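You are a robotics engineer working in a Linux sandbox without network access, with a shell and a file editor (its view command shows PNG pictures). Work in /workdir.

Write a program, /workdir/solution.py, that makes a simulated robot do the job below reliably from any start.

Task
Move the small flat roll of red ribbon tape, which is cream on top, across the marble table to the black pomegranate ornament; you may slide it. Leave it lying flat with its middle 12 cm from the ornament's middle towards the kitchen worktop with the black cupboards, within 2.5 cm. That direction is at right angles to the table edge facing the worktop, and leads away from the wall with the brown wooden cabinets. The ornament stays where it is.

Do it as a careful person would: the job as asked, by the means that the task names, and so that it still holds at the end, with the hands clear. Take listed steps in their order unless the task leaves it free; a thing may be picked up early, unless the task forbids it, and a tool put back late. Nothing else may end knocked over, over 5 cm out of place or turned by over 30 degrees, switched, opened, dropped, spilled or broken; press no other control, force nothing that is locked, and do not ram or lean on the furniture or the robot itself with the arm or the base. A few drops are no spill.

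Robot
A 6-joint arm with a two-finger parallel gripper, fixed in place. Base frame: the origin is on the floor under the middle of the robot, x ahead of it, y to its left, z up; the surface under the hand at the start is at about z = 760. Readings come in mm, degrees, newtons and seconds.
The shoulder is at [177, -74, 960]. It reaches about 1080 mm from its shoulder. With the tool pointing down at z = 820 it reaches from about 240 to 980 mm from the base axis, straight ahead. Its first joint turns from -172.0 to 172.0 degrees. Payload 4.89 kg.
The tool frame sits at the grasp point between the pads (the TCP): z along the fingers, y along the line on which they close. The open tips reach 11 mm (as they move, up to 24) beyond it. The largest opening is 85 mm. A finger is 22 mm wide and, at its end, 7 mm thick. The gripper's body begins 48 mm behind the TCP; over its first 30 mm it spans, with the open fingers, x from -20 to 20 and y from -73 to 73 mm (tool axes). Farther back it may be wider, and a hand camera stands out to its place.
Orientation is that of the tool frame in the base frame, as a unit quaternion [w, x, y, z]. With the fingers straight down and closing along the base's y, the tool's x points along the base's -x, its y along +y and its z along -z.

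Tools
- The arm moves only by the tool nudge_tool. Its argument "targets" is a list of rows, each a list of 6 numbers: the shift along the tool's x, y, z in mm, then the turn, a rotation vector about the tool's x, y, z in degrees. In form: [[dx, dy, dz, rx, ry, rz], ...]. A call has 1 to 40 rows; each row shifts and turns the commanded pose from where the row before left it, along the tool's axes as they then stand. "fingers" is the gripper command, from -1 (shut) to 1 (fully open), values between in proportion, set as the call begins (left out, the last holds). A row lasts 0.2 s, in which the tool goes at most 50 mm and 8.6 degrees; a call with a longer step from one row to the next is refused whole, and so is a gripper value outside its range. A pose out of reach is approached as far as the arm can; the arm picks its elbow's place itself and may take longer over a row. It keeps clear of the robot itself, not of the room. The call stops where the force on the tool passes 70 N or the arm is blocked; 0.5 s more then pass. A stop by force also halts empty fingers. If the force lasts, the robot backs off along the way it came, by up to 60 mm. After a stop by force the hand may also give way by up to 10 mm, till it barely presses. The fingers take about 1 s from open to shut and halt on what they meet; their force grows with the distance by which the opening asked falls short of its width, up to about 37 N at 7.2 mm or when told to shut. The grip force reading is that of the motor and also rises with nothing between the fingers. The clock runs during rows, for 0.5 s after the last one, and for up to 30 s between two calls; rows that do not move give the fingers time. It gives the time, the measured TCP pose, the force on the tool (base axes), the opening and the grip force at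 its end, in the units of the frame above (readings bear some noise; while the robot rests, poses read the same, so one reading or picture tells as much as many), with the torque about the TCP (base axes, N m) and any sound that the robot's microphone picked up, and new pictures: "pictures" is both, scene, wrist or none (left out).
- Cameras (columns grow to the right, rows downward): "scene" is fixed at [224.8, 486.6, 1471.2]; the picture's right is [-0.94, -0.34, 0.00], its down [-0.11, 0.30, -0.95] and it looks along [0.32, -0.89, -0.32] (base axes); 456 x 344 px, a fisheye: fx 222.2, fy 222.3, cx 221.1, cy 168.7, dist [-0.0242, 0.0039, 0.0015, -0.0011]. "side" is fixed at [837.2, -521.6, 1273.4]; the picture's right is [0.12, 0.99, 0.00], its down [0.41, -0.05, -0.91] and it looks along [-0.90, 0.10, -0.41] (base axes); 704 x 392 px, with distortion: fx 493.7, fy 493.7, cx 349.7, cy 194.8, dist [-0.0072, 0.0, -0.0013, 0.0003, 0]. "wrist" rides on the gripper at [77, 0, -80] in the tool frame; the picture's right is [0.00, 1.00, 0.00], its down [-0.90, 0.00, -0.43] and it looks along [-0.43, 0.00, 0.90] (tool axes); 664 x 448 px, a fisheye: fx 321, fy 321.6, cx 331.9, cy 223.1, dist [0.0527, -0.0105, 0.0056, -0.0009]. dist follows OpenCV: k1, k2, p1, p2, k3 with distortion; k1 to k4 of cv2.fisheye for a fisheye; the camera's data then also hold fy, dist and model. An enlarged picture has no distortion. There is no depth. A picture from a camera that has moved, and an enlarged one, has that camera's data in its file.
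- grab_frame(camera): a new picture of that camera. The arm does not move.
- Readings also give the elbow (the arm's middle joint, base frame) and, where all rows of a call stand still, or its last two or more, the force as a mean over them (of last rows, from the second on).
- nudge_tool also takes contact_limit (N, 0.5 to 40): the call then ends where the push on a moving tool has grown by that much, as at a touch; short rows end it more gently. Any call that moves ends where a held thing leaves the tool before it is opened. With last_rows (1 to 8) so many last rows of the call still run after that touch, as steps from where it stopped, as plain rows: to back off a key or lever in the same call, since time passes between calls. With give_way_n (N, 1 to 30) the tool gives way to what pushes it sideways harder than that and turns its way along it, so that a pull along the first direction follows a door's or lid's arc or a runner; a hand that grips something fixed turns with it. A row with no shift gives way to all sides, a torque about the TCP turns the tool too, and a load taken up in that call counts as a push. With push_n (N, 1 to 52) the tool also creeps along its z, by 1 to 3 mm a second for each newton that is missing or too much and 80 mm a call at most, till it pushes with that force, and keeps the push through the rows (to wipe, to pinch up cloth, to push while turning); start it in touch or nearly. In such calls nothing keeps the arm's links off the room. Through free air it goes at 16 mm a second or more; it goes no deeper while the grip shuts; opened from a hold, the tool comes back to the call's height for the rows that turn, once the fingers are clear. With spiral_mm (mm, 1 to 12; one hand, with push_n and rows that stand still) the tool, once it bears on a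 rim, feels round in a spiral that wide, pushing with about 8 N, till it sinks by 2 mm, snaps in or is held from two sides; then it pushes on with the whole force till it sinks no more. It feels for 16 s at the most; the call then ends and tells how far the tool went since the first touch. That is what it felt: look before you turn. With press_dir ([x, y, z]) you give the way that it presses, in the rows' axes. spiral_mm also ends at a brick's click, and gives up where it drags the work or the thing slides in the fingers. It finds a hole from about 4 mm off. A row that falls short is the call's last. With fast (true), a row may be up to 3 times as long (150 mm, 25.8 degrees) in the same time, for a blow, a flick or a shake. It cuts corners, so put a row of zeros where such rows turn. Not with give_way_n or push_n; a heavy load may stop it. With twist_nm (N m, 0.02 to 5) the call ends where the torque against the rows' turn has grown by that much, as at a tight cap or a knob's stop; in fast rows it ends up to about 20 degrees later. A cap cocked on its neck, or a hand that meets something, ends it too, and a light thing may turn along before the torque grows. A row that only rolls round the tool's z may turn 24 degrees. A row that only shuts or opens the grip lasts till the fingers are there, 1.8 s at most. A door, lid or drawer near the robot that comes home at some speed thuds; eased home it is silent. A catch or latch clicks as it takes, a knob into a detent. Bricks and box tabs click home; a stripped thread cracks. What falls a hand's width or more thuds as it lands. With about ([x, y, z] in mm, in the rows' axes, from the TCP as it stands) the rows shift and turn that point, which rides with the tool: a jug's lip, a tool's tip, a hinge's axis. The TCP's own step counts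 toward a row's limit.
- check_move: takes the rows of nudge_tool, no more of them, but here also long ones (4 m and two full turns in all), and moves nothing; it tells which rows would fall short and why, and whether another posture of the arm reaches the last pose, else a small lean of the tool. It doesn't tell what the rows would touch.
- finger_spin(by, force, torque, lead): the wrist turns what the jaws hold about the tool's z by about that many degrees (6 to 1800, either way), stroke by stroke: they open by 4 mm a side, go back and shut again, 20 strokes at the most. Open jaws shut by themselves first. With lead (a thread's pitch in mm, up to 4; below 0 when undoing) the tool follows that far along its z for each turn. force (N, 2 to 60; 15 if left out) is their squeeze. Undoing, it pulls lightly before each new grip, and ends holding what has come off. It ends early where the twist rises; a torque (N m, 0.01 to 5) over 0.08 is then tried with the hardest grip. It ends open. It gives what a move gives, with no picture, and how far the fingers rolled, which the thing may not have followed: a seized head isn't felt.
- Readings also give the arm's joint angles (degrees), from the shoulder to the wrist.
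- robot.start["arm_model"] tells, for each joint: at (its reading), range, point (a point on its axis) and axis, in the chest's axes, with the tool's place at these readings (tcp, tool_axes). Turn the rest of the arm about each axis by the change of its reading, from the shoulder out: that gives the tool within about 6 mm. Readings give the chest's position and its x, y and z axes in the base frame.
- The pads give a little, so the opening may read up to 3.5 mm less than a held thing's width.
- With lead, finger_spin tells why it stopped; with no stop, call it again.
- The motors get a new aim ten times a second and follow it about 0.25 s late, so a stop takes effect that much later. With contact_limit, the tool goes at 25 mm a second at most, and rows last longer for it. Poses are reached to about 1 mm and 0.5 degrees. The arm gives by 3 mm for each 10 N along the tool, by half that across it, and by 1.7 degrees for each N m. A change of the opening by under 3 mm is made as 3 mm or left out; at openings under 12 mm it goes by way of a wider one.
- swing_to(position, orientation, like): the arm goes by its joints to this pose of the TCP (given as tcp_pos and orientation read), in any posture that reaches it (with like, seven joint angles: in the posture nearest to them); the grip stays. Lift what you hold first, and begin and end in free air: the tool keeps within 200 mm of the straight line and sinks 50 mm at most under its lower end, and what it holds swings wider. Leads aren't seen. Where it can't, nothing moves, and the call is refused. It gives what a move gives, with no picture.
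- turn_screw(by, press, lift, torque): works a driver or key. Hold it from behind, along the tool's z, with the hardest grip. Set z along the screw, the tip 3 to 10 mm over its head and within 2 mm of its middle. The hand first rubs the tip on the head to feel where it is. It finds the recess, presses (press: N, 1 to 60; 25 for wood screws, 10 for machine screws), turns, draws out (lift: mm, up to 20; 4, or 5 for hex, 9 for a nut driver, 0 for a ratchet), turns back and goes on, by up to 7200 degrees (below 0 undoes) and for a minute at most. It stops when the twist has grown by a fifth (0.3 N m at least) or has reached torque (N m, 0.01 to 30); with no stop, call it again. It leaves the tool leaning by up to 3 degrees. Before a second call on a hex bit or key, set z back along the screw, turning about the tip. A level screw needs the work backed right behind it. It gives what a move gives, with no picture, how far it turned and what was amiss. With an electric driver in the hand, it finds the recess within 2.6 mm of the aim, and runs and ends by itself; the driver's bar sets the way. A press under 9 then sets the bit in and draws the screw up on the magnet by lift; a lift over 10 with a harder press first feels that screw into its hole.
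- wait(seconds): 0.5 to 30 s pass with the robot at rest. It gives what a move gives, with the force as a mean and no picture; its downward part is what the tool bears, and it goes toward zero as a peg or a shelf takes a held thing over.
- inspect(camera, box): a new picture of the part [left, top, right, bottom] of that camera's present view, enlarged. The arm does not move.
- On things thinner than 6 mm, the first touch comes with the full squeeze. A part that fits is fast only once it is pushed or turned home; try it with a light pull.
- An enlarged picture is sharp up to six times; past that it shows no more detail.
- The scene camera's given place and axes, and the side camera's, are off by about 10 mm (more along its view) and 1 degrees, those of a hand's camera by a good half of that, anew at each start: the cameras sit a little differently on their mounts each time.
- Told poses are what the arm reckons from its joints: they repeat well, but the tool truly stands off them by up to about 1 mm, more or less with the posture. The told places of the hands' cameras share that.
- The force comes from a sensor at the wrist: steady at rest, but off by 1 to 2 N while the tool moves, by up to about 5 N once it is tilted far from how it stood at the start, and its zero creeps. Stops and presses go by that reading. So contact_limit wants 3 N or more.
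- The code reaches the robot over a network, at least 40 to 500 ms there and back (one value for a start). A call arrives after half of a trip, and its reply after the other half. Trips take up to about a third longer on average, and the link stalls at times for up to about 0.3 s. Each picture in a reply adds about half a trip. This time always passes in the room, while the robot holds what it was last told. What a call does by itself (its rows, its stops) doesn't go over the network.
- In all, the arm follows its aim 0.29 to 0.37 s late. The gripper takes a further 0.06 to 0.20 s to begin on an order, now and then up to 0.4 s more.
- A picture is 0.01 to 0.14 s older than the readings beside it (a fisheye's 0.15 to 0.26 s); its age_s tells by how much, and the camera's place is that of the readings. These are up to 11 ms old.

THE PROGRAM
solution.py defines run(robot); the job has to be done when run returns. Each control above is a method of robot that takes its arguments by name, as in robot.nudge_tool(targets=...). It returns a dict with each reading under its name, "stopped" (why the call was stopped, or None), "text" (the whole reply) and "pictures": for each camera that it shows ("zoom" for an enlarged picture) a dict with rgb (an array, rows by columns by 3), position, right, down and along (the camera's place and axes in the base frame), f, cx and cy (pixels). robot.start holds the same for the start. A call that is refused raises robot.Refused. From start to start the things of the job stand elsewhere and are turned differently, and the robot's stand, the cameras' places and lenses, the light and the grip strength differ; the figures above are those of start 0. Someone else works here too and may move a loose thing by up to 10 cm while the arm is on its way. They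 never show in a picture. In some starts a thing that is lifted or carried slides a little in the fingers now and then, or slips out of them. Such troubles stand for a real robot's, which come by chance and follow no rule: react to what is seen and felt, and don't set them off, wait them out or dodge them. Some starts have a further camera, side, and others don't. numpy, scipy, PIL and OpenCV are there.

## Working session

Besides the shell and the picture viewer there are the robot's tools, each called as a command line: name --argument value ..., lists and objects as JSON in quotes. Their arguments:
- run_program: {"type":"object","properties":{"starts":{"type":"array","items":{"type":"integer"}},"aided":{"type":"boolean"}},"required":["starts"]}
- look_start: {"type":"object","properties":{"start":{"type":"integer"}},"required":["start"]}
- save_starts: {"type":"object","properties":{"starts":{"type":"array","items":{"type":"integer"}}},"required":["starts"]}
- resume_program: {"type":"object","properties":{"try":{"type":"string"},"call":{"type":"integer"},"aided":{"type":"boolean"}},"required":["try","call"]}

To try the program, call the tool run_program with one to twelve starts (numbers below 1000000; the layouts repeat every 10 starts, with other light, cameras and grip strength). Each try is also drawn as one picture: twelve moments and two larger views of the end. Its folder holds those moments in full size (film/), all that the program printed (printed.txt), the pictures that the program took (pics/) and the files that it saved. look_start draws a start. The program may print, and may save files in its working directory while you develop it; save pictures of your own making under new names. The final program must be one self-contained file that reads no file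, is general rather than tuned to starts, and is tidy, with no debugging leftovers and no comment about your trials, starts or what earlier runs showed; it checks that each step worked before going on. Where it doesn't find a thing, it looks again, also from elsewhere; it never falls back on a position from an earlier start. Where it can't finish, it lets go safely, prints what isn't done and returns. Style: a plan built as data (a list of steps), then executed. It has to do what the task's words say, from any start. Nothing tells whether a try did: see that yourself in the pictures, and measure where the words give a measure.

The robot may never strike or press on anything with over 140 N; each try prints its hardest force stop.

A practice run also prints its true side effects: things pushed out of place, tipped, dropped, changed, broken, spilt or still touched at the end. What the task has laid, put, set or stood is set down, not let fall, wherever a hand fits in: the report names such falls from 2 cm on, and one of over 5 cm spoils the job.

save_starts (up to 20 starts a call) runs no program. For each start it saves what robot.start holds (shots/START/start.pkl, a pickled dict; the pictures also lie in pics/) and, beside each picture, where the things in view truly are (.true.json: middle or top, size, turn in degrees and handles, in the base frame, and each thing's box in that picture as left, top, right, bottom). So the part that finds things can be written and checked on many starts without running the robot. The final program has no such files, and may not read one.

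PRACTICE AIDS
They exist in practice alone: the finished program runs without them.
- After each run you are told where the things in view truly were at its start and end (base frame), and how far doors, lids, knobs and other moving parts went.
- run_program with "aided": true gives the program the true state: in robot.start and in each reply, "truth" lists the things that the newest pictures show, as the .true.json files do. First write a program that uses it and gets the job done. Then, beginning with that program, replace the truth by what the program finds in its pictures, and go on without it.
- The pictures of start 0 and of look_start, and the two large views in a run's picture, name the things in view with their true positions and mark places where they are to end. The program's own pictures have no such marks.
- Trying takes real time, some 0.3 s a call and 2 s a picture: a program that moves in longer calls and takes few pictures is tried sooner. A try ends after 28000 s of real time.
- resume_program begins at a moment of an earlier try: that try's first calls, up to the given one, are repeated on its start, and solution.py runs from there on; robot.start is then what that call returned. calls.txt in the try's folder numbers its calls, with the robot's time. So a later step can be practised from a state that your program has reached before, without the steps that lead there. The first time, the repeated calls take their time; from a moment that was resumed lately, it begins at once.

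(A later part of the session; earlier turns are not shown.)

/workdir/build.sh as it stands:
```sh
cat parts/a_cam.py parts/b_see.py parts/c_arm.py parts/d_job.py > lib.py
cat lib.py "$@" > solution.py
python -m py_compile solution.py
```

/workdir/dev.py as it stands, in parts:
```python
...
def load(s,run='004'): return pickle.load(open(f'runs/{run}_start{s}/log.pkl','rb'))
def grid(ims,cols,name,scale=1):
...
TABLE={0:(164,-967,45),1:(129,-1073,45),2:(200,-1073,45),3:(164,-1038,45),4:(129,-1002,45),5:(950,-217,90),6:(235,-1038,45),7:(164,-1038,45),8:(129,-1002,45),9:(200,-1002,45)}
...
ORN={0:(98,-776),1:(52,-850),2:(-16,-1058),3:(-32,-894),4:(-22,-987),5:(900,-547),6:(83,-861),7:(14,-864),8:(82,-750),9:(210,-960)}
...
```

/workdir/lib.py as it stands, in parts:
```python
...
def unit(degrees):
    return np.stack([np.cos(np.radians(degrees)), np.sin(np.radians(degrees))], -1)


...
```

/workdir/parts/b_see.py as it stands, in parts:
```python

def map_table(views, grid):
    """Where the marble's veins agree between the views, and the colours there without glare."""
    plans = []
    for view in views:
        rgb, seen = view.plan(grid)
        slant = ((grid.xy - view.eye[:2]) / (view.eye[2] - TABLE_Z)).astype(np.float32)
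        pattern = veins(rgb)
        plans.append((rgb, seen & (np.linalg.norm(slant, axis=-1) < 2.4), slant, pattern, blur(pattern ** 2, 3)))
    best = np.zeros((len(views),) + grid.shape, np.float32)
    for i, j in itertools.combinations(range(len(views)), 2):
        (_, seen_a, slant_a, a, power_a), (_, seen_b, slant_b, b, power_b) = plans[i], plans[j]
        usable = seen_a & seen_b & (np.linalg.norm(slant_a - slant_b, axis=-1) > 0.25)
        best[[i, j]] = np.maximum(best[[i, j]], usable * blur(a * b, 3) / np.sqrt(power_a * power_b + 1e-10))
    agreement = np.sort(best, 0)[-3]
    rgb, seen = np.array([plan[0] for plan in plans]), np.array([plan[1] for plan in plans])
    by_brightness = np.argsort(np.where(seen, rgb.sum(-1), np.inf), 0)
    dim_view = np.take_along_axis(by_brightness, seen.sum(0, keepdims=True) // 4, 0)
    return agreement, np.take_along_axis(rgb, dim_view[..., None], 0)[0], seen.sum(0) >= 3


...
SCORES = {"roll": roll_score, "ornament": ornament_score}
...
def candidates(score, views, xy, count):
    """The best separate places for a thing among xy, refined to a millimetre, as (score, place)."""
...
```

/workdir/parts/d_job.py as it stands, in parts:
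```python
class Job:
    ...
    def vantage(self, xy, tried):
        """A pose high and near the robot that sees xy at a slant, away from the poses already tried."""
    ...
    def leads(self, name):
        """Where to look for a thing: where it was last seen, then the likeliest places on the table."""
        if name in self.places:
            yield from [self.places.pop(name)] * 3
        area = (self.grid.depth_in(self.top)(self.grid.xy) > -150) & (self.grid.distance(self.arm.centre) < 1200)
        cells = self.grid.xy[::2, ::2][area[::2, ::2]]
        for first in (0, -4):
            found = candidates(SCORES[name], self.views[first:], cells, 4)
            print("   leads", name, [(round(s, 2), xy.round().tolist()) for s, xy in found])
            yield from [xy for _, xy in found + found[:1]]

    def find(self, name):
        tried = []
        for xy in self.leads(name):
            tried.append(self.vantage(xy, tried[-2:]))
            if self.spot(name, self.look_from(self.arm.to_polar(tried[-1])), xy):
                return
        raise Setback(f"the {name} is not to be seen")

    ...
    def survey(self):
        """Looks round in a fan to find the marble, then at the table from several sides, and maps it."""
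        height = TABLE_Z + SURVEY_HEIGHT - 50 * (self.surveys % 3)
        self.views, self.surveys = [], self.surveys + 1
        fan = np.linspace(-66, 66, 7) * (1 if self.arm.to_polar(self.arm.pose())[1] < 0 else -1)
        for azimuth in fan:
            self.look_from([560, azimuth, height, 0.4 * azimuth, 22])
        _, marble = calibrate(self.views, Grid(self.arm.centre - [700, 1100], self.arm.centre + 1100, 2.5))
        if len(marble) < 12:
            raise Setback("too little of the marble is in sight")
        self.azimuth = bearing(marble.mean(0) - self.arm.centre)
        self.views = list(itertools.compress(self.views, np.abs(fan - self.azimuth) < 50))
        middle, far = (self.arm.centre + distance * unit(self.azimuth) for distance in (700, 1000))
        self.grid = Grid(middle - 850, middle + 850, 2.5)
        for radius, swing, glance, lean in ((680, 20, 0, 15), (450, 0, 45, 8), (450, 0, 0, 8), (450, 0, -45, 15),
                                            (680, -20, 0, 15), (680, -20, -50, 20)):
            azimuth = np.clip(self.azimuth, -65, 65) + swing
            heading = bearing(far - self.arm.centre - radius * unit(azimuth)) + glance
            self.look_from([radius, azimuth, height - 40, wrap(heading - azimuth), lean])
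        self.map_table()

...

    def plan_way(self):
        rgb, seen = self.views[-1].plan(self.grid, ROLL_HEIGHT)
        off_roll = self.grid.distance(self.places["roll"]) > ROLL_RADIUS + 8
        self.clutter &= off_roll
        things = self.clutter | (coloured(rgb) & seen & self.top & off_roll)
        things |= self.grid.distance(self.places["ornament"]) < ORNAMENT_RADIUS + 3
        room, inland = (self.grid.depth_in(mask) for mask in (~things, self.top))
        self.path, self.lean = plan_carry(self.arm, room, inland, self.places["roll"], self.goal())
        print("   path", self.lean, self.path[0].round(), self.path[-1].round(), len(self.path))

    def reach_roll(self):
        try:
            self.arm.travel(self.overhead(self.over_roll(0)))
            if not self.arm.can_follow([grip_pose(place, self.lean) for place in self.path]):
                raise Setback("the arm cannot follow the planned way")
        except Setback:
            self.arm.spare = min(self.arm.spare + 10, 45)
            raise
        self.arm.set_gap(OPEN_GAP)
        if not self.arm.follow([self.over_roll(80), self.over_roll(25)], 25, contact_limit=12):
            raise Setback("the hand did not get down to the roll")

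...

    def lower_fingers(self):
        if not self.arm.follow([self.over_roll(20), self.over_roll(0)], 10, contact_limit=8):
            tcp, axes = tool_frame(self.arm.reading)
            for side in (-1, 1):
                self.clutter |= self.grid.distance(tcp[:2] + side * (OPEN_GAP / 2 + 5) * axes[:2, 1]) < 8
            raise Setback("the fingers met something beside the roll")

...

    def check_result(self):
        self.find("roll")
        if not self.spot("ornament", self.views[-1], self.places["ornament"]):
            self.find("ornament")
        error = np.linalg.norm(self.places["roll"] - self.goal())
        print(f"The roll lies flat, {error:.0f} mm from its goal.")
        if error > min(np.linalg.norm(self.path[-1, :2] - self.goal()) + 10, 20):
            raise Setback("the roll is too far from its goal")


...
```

```bash
cd /workdir && python - <<'E'
p='parts/d_job.py'; s=open(p).read()
s=s.replace("yield from [xy for _, xy in found + found[:1]]","yield from [xy for score, xy in found if score > 0.6 * found[0][0]] * 2")
s=s.replace("self.views, self.surveys = [], self.surveys + 1","self.views, self.places, self.surveys = [], {}, self.surveys + 1")
s=s.replace('''    def find(self, name):
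        tried = []
        for xy in self.leads(name):
            tried.append(self.vantage(xy, tried[-2:]))
''','''    def find(self, name):
        """Follows up each lead, from a new side each time, until the thing is seen."""
        tried = []
        for xy in self.leads(name):
            tried.append(self.vantage(xy, tried[-2:]))
''')
s=s.replace('''        for first in (0, -4):
            found = candidates(SCORES[name], self.views[first:], cells, 4)''','''        for newest in (len(self.views), 4):
            found = candidates(SCORES[name], self.views[-newest:], cells, 4)''')
s=s.replace('''    def plan_way(self):
''','''    def plan_way(self):
        """Chooses the grip and the way to the goal that keep the hand clear of the other things."""
''')
s=s.replace('''    def reach_roll(self):
''','''    def reach_roll(self):
        """Brings the open fingers to just above the roll; where the arm falls short, later plans leave more room."""
''')
s=s.replace('''    def lower_fingers(self):
''','''    def lower_fingers(self):
        """Feels down beside the roll; places where the fingers meet something are avoided from then on."""
''')
s=s.replace('''    def check_result(self):
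''','''    def check_result(self):
        """With the hand clear, measures both things anew."""
''')
open(p,'w').write(s)
E
cat > final.sh <<'E'
cat parts/a_cam.py parts/b_see.py parts/c_arm.py parts/d_job.py | grep -v '^ *print("   ' > solution.py
python -m py_compile solution.py
E
sh build.sh; sh final.sh; wc solution.py; awk 'length>120{print FILENAME": "FNR": "length}' solution.py; grep -n "print\|truth\|open(" solution.py; sed -n '/^class Job/,$p' solution.py
```

```text
  803  4835 40543 solution.py
769:        print(f"The roll lies flat, {error:.0f} mm from its goal.")
796:            print("Done.")
799:            print(f"Could not {plan[done].name}: {trouble}.")
803:    print("Not done: " + "; ".join(step.name for step in plan[done:]) + ".")
class Job:
    """What is known so far, and the steps of the plan."""

    def __init__(self, robot):
        self.robot, self.arm = robot, Arm(robot)
        self.mount, self.cast = np.zeros(6), 1.0
        self.views, self.places, self.surveys = [], {}, 0
        self.azimuth = self.grid = self.top = self.clutter = None
        self.edge = self.direction = self.path = self.lean = None

    # Looking

    def view(self, picture):
        return View(picture, self.arm.reading, self.mount, self.cast)

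    def look(self):
        return self.view(self.robot.grab_frame(camera="wrist")["pictures"]["wrist"])

    def look_from(self, polar):
        self.arm.travel(self.arm.from_polar(polar))
        self.views.append(self.look())
        return self.views[-1]

    def enlarge(self, view, xy, span):
        """An enlarged picture of what lies within span of xy in the present view."""
        size, point = np.array(view.rgb.shape[1::-1]), above(xy, ORNAMENT_BELLY)
        half = np.clip(span * view.picture["f"] / np.linalg.norm(point - view.eye), size[0] / 12, size[1] / 3)
        middle = np.clip(view.pixels(point), half, size - half)
        box = [int(value) for value in np.r_[middle - half, middle + half]]
        return self.view(self.robot.inspect(camera="wrist", box=box)["pictures"]["zoom"])

    def vantage(self, xy, tried):
        """A pose high and near the robot that sees xy at a slant, away from the poses already tried."""
        options = []
        for radius, azimuth, height in itertools.product((420, 500, 580, 660), range(-90, 91, 6), (280, 380)):
            tcp = above(self.arm.centre + radius * unit(azimuth), height)
            slant = (np.linalg.norm(xy - tcp[:2]) + CAMERA[0]) / (height - CAMERA[2])
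            pose = np.r_[tcp, bearing(xy - tcp[:2]), np.clip(np.degrees(np.arctan(slant)) - 15, 0, 35)]
            if self.arm.reaches(tcp, tool_axes(*pose[3:])):
                cost = abs(slant - 0.75) + np.linalg.norm(tcp - self.arm.pose()[:3]) / 1500
                cost += abs(self.arm.to_polar(pose)[3]) / 400
                options.append((cost + sum(np.linalg.norm(tcp[:2] - old[:2]) < 150 for old in tried), pose))
        return min(options, key=lambda option: option[0])[1]

    def spot(self, name, view, xy):
        """Closes in on a thing near xy in the present view; notes its place and tells whether it is there."""
        for span, step, needed in ((SEARCH_SPAN, 3.0, LIKELY), (12, 2.0, SURE)):
            close = self.enlarge(view, xy, span + 60)
            score, xy = candidates(SCORES[name], [close], around(xy, span, step), 3)[0]
            if score < needed:
                return False
        self.places[name] = xy
        return True

    def leads(self, name):
        """Where to look for a thing: where it was last seen, then the likeliest places on the table."""
        if name in self.places:
            yield from [self.places.pop(name)] * 3
        area = (self.grid.depth_in(self.top)(self.grid.xy) > -150) & (self.grid.distance(self.arm.centre) < 1200)
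        cells = self.grid.xy[::2, ::2][area[::2, ::2]]
        for newest in (len(self.views), 4):
            found = candidates(SCORES[name], self.views[-newest:], cells, 4)
            yield from [xy for score, xy in found if score > 0.6 * found[0][0]] * 2

    def find(self, name):
        """Follows up each lead, from a new side each time, until the thing is seen."""
        tried = []
        for xy in self.leads(name):
            tried.append(self.vantage(xy, tried[-2:]))
            if self.spot(name, self.look_from(self.arm.to_polar(tried[-1])), xy):
                return
        raise Setback(f"the {name} is not to be seen")

    def map_table(self):
        """Works out the camera's mount and colour cast, the table's top, its edges and what stands on it."""
        for _ in range(2):
            self.mount, _ = calibrate(self.views, self.grid)
            for view in self.views:
                view.set_mount(self.mount)
        agreement, colours, seen = map_table(self.views, self.grid)
        self.top = table_top(agreement, self.grid)
        if self.top.sum() * self.grid.step ** 2 < LONG_EDGE ** 2:
            raise Setback("the table's top is not clear to see")
        edges = table_edges(colours, seen, self.top, self.grid)
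        if edges[:, 2].max() < LONG_EDGE:
            raise Setback("the table's edges are not clear to see")
        tint = np.median(colours[self.top], 0)
        tint /= tint.mean()
        self.edge, self.cast = edges[0, 0], self.cast * tint
        for view in self.views:
            view.cast = self.cast
        for outward, offset, _ in edges[edges[:, 2] >= LONG_EDGE]:
            self.top &= self.grid.xy @ unit(outward) < offset
        covered = ndimage.binary_opening(blur(agreement, 3) < 0.55, iterations=5)
        self.clutter = self.top & (coloured(colours / tint) | covered)

    def goal(self):
        return self.places["ornament"] + GOAL_DISTANCE * unit(self.direction)

    # Handling

    def over_roll(self, lift):
        return grip_pose(self.path[0], self.lean, lift)

    def overhead(self, pose):
        """The pose clear above a low one, a little nearer to the robot so that it stays in reach."""
        radius, azimuth, _, turn, lean = self.arm.to_polar(pose)
        return self.arm.from_polar([radius - 30 * (radius > 700), azimuth, TABLE_Z + CLEAR_HEIGHT, turn, lean])

    def holds_roll(self):
        return GRIP_GAP + 1.5 < self.arm.reading["finger_gap"] < 2 * ROLL_RADIUS + 4

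    def hand_is_low(self):
        return self.arm.pose()[2] < TABLE_Z + CLEAR_HEIGHT - 30

    # The steps of the plan

    def survey(self):
        """Looks round in a fan to find the marble, then at the table from several sides, and maps it."""
        height = TABLE_Z + SURVEY_HEIGHT - 50 * (self.surveys % 3)
        self.views, self.places, self.surveys = [], {}, self.surveys + 1
        fan = np.linspace(-66, 66, 7) * (1 if self.arm.to_polar(self.arm.pose())[1] < 0 else -1)
        for azimuth in fan:
            self.look_from([560, azimuth, height, 0.4 * azimuth, 22])
        _, marble = calibrate(self.views, Grid(self.arm.centre - [700, 1100], self.arm.centre + 1100, 2.5))
        if len(marble) < 12:
            raise Setback("too little of the marble is in sight")
        self.azimuth = bearing(marble.mean(0) - self.arm.centre)
        self.views = list(itertools.compress(self.views, np.abs(fan - self.azimuth) < 50))
        middle, far = (self.arm.centre + distance * unit(self.azimuth) for distance in (700, 1000))
        self.grid = Grid(middle - 850, middle + 850, 2.5)
        for radius, swing, glance, lean in ((680, 20, 0, 15), (450, 0, 45, 8), (450, 0, 0, 8), (450, 0, -45, 15),
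                                            (680, -20, 0, 15), (680, -20, -50, 20)):
            azimuth = np.clip(self.azimuth, -65, 65) + swing
            heading = bearing(far - self.arm.centre - radius * unit(azimuth)) + glance
            self.look_from([radius, azimuth, height - 40, wrap(heading - azimuth), lean])
        self.map_table()

    def find_direction(self):
        """Looks out over each edge of the table: black cupboards lie ahead, brown cabinets behind."""
        azimuth = np.clip(self.azimuth, -58, 58)
        headings, shares = self.edge + np.arange(0, 360, 90), np.zeros((4, 2))
        turns = wrap(headings - azimuth + 15) - 15
        for k in np.argsort(turns):
            view = self.look_from([500, azimuth, TABLE_Z + SURVEY_HEIGHT, np.clip(turns[k], -170, 145), 30])
            shares[k] = furniture(view, headings[k])
        evidence = shares[:, 0] + np.roll(shares[:, 1], 2)
        if np.diff(np.sort(evidence))[-1] < 0.25:
            raise Setback("the black cupboards are not clear to see")
        self.direction = headings[np.argmax(evidence)]

    def find_things(self):
        self.find("ornament")
        self.find("roll")

    def plan_way(self):
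        """Chooses the grip and the way to the goal that keep the hand clear of the other things."""
        rgb, seen = self.views[-1].plan(self.grid, ROLL_HEIGHT)
        off_roll = self.grid.distance(self.places["roll"]) > ROLL_RADIUS + 8
        self.clutter &= off_roll
        things = self.clutter | (coloured(rgb) & seen & self.top & off_roll)
        things |= self.grid.distance(self.places["ornament"]) < ORNAMENT_RADIUS + 3
        room, inland = (self.grid.depth_in(mask) for mask in (~things, self.top))
        self.path, self.lean = plan_carry(self.arm, room, inland, self.places["roll"], self.goal())

    def reach_roll(self):
        """Brings the open fingers to just above the roll; where the arm falls short, later plans leave more room."""
        try:
            self.arm.travel(self.overhead(self.over_roll(0)))
            if not self.arm.can_follow([grip_pose(place, self.lean) for place in self.path]):
                raise Setback("the arm cannot follow the planned way")
        except Setback:
            self.arm.spare = min(self.arm.spare + 10, 45)
            raise
        self.arm.set_gap(OPEN_GAP)
        if not self.arm.follow([self.over_roll(80), self.over_roll(25)], 25, contact_limit=12):
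            raise Setback("the hand did not get down to the roll")

    def aim_at_roll(self):
        """Checks from close by that the roll still lies under the hand, and corrects the aim."""
        xy = self.places["roll"]
        score, place = candidates(roll_score, [self.look()], around(xy, 14, 2.0), 1)[0]
        if score < LIKELY or np.linalg.norm(place - xy) > 8:
            raise Setback("the roll is no longer where it was seen")
        self.places["roll"] = self.path[0, :2] = place

    def lower_fingers(self):
        """Feels down beside the roll; places where the fingers meet something are avoided from then on."""
        if not self.arm.follow([self.over_roll(20), self.over_roll(0)], 10, contact_limit=8):
            tcp, axes = tool_frame(self.arm.reading)
            for side in (-1, 1):
                self.clutter |= self.grid.distance(tcp[:2] + side * (OPEN_GAP / 2 + 5) * axes[:2, 1]) < 8
            raise Setback("the fingers met something beside the roll")

    def grip_roll(self):
        self.arm.set_gap(GRIP_GAP)
        if not self.holds_roll():
            raise Setback("the roll is not between the fingers")

    def carry_roll(self):
        arrived = self.arm.follow([grip_pose(place, self.lean, CARRY_LIFT) for place in self.path], 20, tolerance=10)
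        self.places["roll"] = self.arm.pose()[:2]
        if not self.holds_roll():
            raise Setback("the roll slipped out of the fingers")
        if not arrived:
            raise Setback(f"the hand stopped short ({self.arm.reading['stopped']})")

    def let_go(self):
        """If the hand is at the table: sets down what it holds, opens, and rises clear."""
        if self.hand_is_low():
            pose = self.arm.pose()
            pose[2] = grip_pose(pose[[0, 1, 3]], pose[4], -1)[2]
            if self.holds_roll():
                self.arm.follow([pose], 3, contact_limit=4)
            self.arm.set_gap(OPEN_GAP)
            pose[2] = max(self.arm.pose()[2], pose[2] + 80)
            self.arm.follow([pose, self.overhead(pose)], 30)
        if self.hand_is_low():
            raise Setback("the hand did not come clear of the table")
        self.arm.set_gap(WIDEST_GAP)

    def check_result(self):
        """With the hand clear, measures both things anew."""
        self.find("roll")
        if not self.spot("ornament", self.views[-1], self.places["ornament"]):
            self.find("ornament")
        error = np.linalg.norm(self.places["roll"] - self.goal())
        print(f"The roll lies flat, {error:.0f} mm from its goal.")
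        if error > min(np.linalg.norm(self.path[-1, :2] - self.goal()) + 10, 20):
            raise Setback("the roll is too far from its goal")


def run(robot):
    job = Job(robot)
    plan = [
        Step("survey the table", job.survey, fall_back=job.survey),
        Step("find the way to the worktop", job.find_direction, fall_back=job.survey),
        Step("find the ornament and the roll", job.find_things, fall_back=job.survey),
        Step("plan the way across the table", job.plan_way, fall_back=job.survey),
        Step("bring the hand over the roll", job.reach_roll, fall_back=job.find_things),
        Step("aim at the roll", job.aim_at_roll, fall_back=job.find_things),
        Step("lower the fingers round the roll", job.lower_fingers, fall_back=job.find_things),
        Step("grip the roll", job.grip_roll, fall_back=job.find_things),
        Step("move the roll to its goal", job.carry_roll, fall_back=job.find_things),
        Step("set the roll down and let go", job.let_go, fall_back=job.let_go),
        Step("confirm where the roll lies", job.check_result, fall_back=job.find_things),
    ]
    actions, done = [step.action for step in plan], 0
    for _ in range(MOST_SETBACKS):
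        try:
            job.let_go()
            for step in plan[done:]:
                step.action()
                done += 1
            print("Done.")
            return
        except (Setback, robot.Refused) as trouble:
            print(f"Could not {plan[done].name}: {trouble}.")
            done = actions.index(plan[done].fall_back)
    with contextlib.suppress(Setback, robot.Refused):
        job.let_go()
    print("Not done: " + "; ".join(step.name for step in plan[done:]) + ".")
```

```bash
cd /workdir && sed -i 's/^def map_table(views/def merge_views(views/' parts/b_see.py && sed -i 's/= map_table(self.views/= merge_views(self.views/' parts/d_job.py && sh build.sh && sh final.sh && python - <<'E'
import pickle,glob,ast
S={(p['model'],p['rgb'].shape,round(p['f'],-1)) for f in glob.glob('runs/0[01][189]_*/log.pkl') for p in [pickle.load(open(f,'rb'))[0][2]['pictures']['wrist']]}
print(S)
t=ast.parse(open('solution.py').read())
used={n.id for n in ast.walk(t) if isinstance(n,ast.Name) and isinstance(n.ctx,ast.Load)}|{n.attr for n in ast.walk(t) if isinstance(n,ast.Attribute)}
defs={n.name for n in ast.walk(t) if isinstance(n,(ast.FunctionDef,ast.ClassDef))}|{n.id for n in ast.walk(t) if isinstance(n,ast.Name) and isinstance(n.ctx,ast.Store)}|{a.asname or a.name for n in ast.walk(t) if isinstance(n,(ast.Import,ast.ImportFrom)) for a in n.names}
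print('unused',defs-used)
E
md5sum solution.py
```

```text
{('fisheye', (448, 664, 3), 320.0)}
unused {'_', 'run', '__init__'}
79ba55b21a02981340ff533fff677185  solution.py
```

run_program --starts '[204170,318261,427352,536443,645534,754625,863716,972807,181998,290089,55507,66614]'

```text
start 204170: the program ran to its end; ended at 136 s after 81 calls; force stops 0; side effects: none; picture: runs/013_start204170/film.png
truly, at the start (base frame, mm): ribbon reel middle [291.0, -395.0, 768.0], turned 46.0 degrees; marble table top [164.0, -967.0, 760.0], turned 45.0 degrees; pomegranate ornament middle [98.0, -776.0, 798.0], turned 45.0 degrees; pomegranate half middle [375.0, -792.0, 780.0], turned 45.0 degrees; pomegranate half middle [456.0, -746.0, 780.0], turned 45.0 degrees
truly, at the end (base frame, mm): ribbon reel middle [184.0, -693.0, 768.0], turned 47.0 degrees; marble table top [164.0, -967.0, 760.0], turned 45.0 degrees; pomegranate ornament middle [98.0, -776.0, 798.0], turned 45.0 degrees
truly, parts that move: pomegranate press lever turns from 0 (shut) to 115 (open) degrees: -0 at the start, -0 to -0 on the way, -0 at the end; pomegranate press ram slides from 0 (shut) to 55 (open) mm: 0 at the start, 0 to 0 on the way, 0 at the end
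The roll lies flat, 2 mm from its goal.
Done.

start 318261: the program ran to its end; ended at 139 s after 82 calls; force stops 0; side effects: none; picture: runs/013_start318261/film.png
truly, at the start (base frame, mm): ribbon reel middle [322.0, -397.0, 768.0], turned 52.0 degrees; marble table top [129.0, -1073.0, 760.0], turned 45.0 degrees
truly, at the end (base frame, mm): ribbon reel middle [136.0, -765.0, 768.0], turned -83.0 degrees; marble table top [129.0, -1073.0, 760.0], turned 45.0 degrees; pomegranate ornament middle [52.0, -850.0, 798.0], turned 45.0 degrees
truly, parts that move: pomegranate press lever turns from 0 (shut) to 115 (open) degrees: -0 at the start, -0 to -0 on the way, -0 at the end; pomegranate press ram slides from 0 (shut) to 55 (open) mm: 0 at the start, 0 to 0 on the way, 0 at the end
The roll lies flat, 1 mm from its goal.
Done.

start 427352: the program ran to its end; ended at 150 s after 82 calls; force stops 0; side effects: none; picture: runs/013_start427352/film.png
truly, at the start (base frame, mm): ribbon reel middle [375.0, -595.0, 768.0], turned 72.0 degrees; marble table top [200.0, -1073.0, 760.0], turned 45.0 degrees
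truly, at the end (base frame, mm): ribbon reel middle [68.0, -973.0, 768.0], turned 44.0 degrees; marble table top [200.0, -1073.0, 760.0], turned 45.0 degrees
truly, parts that move: pomegranate press lever turns from 0 (shut) to 115 (open) degrees: -0 at the start, -0 to -0 on the way, -0 at the end; nut cracker lever turns from 0 (shut) to 75 (open) degrees: -0 at the start, -0 to -0 on the way, -0 at the end
The roll lies flat, 1 mm from its goal.
Done.

start 536443: the program ran to its end; ended at 126 s after 81 calls; force stops 0; side effects: none; picture: runs/013_start536443/film.png
truly, at the start (base frame, mm): ribbon reel middle [329.0, -631.0, 768.0], turned -102.0 degrees; marble table top [164.0, -1038.0, 760.0], turned 45.0 degrees
truly, at the end (base frame, mm): ribbon reel middle [56.0, -808.0, 768.0], turned -102.0 degrees; marble table top [164.0, -1038.0, 760.0], turned 45.0 degrees; pomegranate ornament middle [-31.0, -891.0, 798.0], turned 45.0 degrees; pomegranate half middle [375.0, -863.0, 780.0], turned 45.0 degrees
truly, parts that move: pomegranate press lever turns from 0 (shut) to 115 (open) degrees: -0 at the start, -0 to -0 on the way, -0 at the end; pomegranate press ram slides from 0 (shut) to 55 (open) mm: 0 at the start, 0 to 0 on the way, 0 at the end
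The roll lies flat, 4 mm from its goal.
Done.

start 645534: the program ran to its end; ended at 177 s after 101 calls; force stops 0; side effects: none; picture: runs/013_start645534/film.png
truly, at the start (base frame, mm): ribbon reel middle [288.0, -700.0, 768.0], turned 112.0 degrees; marble table top [129.0, -1002.0, 760.0], turned 45.0 degrees; rose middle [-381.0, -1177.0, 985.0], turned 83.0 degrees
truly, at the end (base frame, mm): ribbon reel middle [64.0, -904.0, 768.0], turned 117.0 degrees; marble table top [129.0, -1002.0, 760.0], turned 45.0 degrees
truly, parts that move: pomegranate press lever turns from 0 (shut) to 115 (open) degrees: -0 at the start, -0 to -0 on the way, -0 at the end; pomegranate press ram slides from 0 (shut) to 55 (open) mm: 0 at the start, 0 to 0 on the way, 0 at the end; nut cracker lever turns from 0 (shut) to 75 (open) degrees: -0 at the start, -0 to -0 on the way, -0 at the end
Could not aim at the roll: the roll is no longer where it was seen.
The roll lies flat, 2 mm from its goal.
Done.

start 754625: the program ran to its end; ended at 178 s after 101 calls; force stops 0; side effects: none; picture: runs/013_start754625/film.png
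truly, at the start (base frame, mm): ribbon reel middle [615.0, 297.0, 768.0], turned -48.0 degrees; marble table top [950.0, -218.0, 760.0], turned 90.0 degrees
truly, at the end (base frame, mm): ribbon reel middle [901.0, -427.0, 768.0], turned -107.0 degrees; marble table top [950.0, -218.0, 760.0], turned 90.0 degrees; rose middle [789.0, -685.0, 986.0], turned 98.0 degrees; rose middle [713.0, -702.0, 985.0], turned 128.0 degrees
truly, parts that move: nut cracker lever turns from 0 (shut) to 75 (open) degrees: -0 at the start, -0 to -0 on the way, -0 at the end
Could not aim at the roll: the roll is no longer where it was seen.
The roll lies flat, 2 mm from its goal.
Done.

start 863716: the program ran to its end; ended at 135 s after 81 calls; force stops 0; side effects: none; picture: runs/013_start863716/film.png
truly, at the start (base frame, mm): ribbon reel middle [204.0, -844.0, 768.0], turned 121.0 degrees; marble table top [235.0, -1038.0, 760.0], turned 45.0 degrees; pomegranate ornament middle [83.0, -861.0, 798.0], turned 45.0 degrees; pomegranate half middle [445.0, -863.0, 780.0], turned 45.0 degrees; pomegranate half middle [527.0, -817.0, 780.0], turned 45.0 degrees
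truly, at the end (base frame, mm): ribbon reel middle [169.0, -777.0, 768.0], turned 120.0 degrees; marble table top [235.0, -1038.0, 760.0], turned 45.0 degrees; pomegranate ornament middle [83.0, -861.0, 798.0], turned 45.0 degrees
truly, parts that move: pomegranate press lever turns from 0 (shut) to 115 (open) degrees: -0 at the start, -0 to -0 on the way, -0 at the end; nut cracker lever turns from 0 (shut) to 75 (open) degrees: -0 at the start, -0 to -0 on the way, -0 at the end
The roll lies flat, 2 mm from its goal.
Done.

start 972807: the program ran to its end; ended at 139 s after 81 calls; force stops 0; side effects: none; picture: runs/013_start972807/film.png
truly, at the start (base frame, mm): ribbon reel middle [342.0, -777.0, 768.0], turned 148.0 degrees; marble table top [164.0, -1038.0, 760.0], turned 45.0 degrees
truly, at the end (base frame, mm): ribbon reel middle [99.0, -782.0, 768.0], turned 118.0 degrees; marble table top [164.0, -1038.0, 760.0], turned 45.0 degrees; pomegranate ornament middle [14.0, -864.0, 798.0], turned 45.0 degrees
truly, parts that move: pomegranate press lever turns from 0 (shut) to 115 (open) degrees: -0 at the start, -0 to -0 on the way, -0 at the end; pomegranate press ram slides from 0 (shut) to 55 (open) mm: 0 at the start, 0 to 0 on the way, 0 at the end; nut cracker lever turns from 0 (shut) to 75 (open) degrees: -0 at the start, -0 to -0 on the way, -0 at the end
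The roll lies flat, 3 mm from its goal.
Done.

start 181998: the program ran to its end; ended at 164 s after 81 calls; force stops 0; side effects: none; picture: runs/013_start181998/film.png
truly, at the start (base frame, mm): ribbon reel middle [330.0, -501.0, 768.0], turned 128.0 degrees; marble table top [129.0, -1002.0, 760.0], turned 45.0 degrees; pomegranate ornament middle [82.0, -750.0, 798.0], turned 45.0 degrees; pomegranate half middle [339.0, -827.0, 780.0], turned 45.0 degrees
truly, at the end (base frame, mm): ribbon reel middle [167.0, -665.0, 768.0], turned 129.0 degrees; marble table top [129.0, -1002.0, 760.0], turned 45.0 degrees; pomegranate ornament middle [82.0, -750.0, 798.0], turned 45.0 degrees
truly, parts that move: pomegranate press lever turns from 0 (shut) to 115 (open) degrees: -0 at the start, -0 to -0 on the way, -0 at the end; pomegranate press ram slides from 0 (shut) to 55 (open) mm: 0 at the start, 0 to 0 on the way, 0 at the end
The roll lies flat, 1 mm from its goal.
Done.

start 290089: the program ran to its end; ended at 150 s after 82 calls; force stops 0; side effects: none; picture: runs/013_start290089/film.png
truly, at the start (base frame, mm): ribbon reel middle [282.0, -325.0, 768.0], turned -76.0 degrees; marble table top [200.0, -1002.0, 760.0], turned 45.0 degrees
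truly, at the end (base frame, mm): ribbon reel middle [293.0, -876.0, 768.0], turned -106.0 degrees; marble table top [200.0, -1002.0, 760.0], turned 45.0 degrees
truly, parts that move: pomegranate press lever turns from 0 (shut) to 115 (open) degrees: -0 at the start, -0 to -0 on the way, -0 at the end; pomegranate press ram slides from 0 (shut) to 55 (open) mm: 0 at the start, 0 to 0 on the way, 0 at the end; nut cracker lever turns from 0 (shut) to 75 (open) degrees: -0 at the start, -0 to -0 on the way, -0 at the end
The roll lies flat, 2 mm from its goal.
Done.

start 55507: the program ran to its end; ended at 138 s after 81 calls; force stops 0; side effects: none; picture: runs/013_start55507/film.png
truly, at the start (base frame, mm): ribbon reel middle [342.0, -777.0, 768.0], turned 148.0 degrees; marble table top [164.0, -1038.0, 760.0], turned 45.0 degrees
truly, at the end (base frame, mm): ribbon reel middle [98.0, -781.0, 768.0], turned 118.0 degrees; marble table top [164.0, -1038.0, 760.0], turned 45.0 degrees; pomegranate ornament middle [14.0, -864.0, 798.0], turned 45.0 degrees
truly, parts that move: pomegranate press lever turns from 0 (shut) to 115 (open) degrees: -0 at the start, -0 to -0 on the way, -0 at the end; pomegranate press ram slides from 0 (shut) to 55 (open) mm: 0 at the start, 0 to 0 on the way, 0 at the end; nut cracker lever turns from 0 (shut) to 75 (open) degrees: -0 at the start, -0 to -0 on the way, -0 at the end
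The roll lies flat, 3 mm from its goal.
Done.

start 66614: the program ran to its end; ended at 148 s after 99 calls; force stops 0; side effects: none; picture: runs/013_start66614/film.png
truly, at the start (base frame, mm): ribbon reel middle [288.0, -700.0, 768.0], turned 112.0 degrees; marble table top [129.0, -1002.0, 760.0], turned 45.0 degrees
truly, at the end (base frame, mm): ribbon reel middle [61.0, -903.0, 768.0], turned 117.0 degrees; marble table top [129.0, -1002.0, 760.0], turned 45.0 degrees
truly, parts that move: pomegranate press lever turns from 0 (shut) to 115 (open) degrees: -0 at the start, -0 to -0 on the way, -0 at the end; pomegranate press ram slides from 0 (shut) to 55 (open) mm: 0 at the start, 0 to 0 on the way, 0 at the end; nut cracker lever turns from 0 (shut) to 75 (open) degrees: -0 at the start, -0 to -0 on the way, -0 at the end
Could not aim at the roll: the roll is no longer where it was seen.
The roll lies flat, 1 mm from its goal.
Done.
```

```bash
cd /workdir && python - <<'E'
from dev import *
import lib
ORN.update({2:(-16,-1056),3:(-31,-891),4:(-22,-986)})
END={204170:(184,-693),318261:(136,-765),427352:(68,-973),536443:(56,-808),645534:(64,-904),754625:(901,-427),863716:(169,-777),972807:(99,-782),181998:(167,-665),290089:(293,-876),55507:(98,-781),66614:(61,-903)}
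print({s:round(float(np.linalg.norm(ORN[s%10]+120*lib.unit(TABLE[s%10][2])-e)),1) for s,e in END.items()})
grid([np.array(Image.open(f'runs/013_start{s}/film.png').convert('RGB'))[600:,660:1260] for s in (427352,645534,754625,290089)],2,'a.png')
E
md5sum solution.py runs/013_start66614/solution.py
```

```text
{204170: 2.2, 318261: 0.9, 427352: 2.0, 536443: 2.8, 645534: 3.1, 754625: 1.0, 863716: 1.4, 972807: 2.9, 181998: 0.2, 290089: 2.0, 55507: 2.0, 66614: 2.6}
79ba55b21a02981340ff533fff677185  solution.py
79ba55b21a02981340ff533fff677185  runs/013_start66614/solution.py
```

View /workdir/pics/a.png

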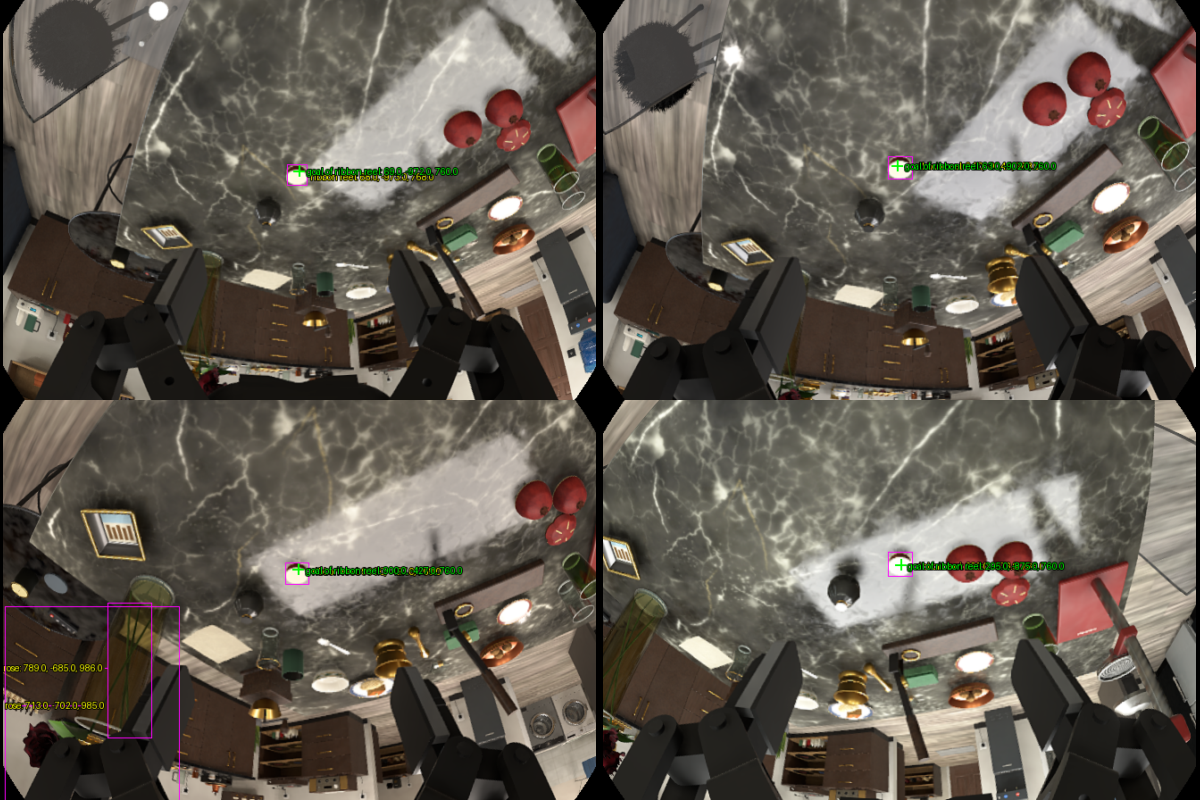

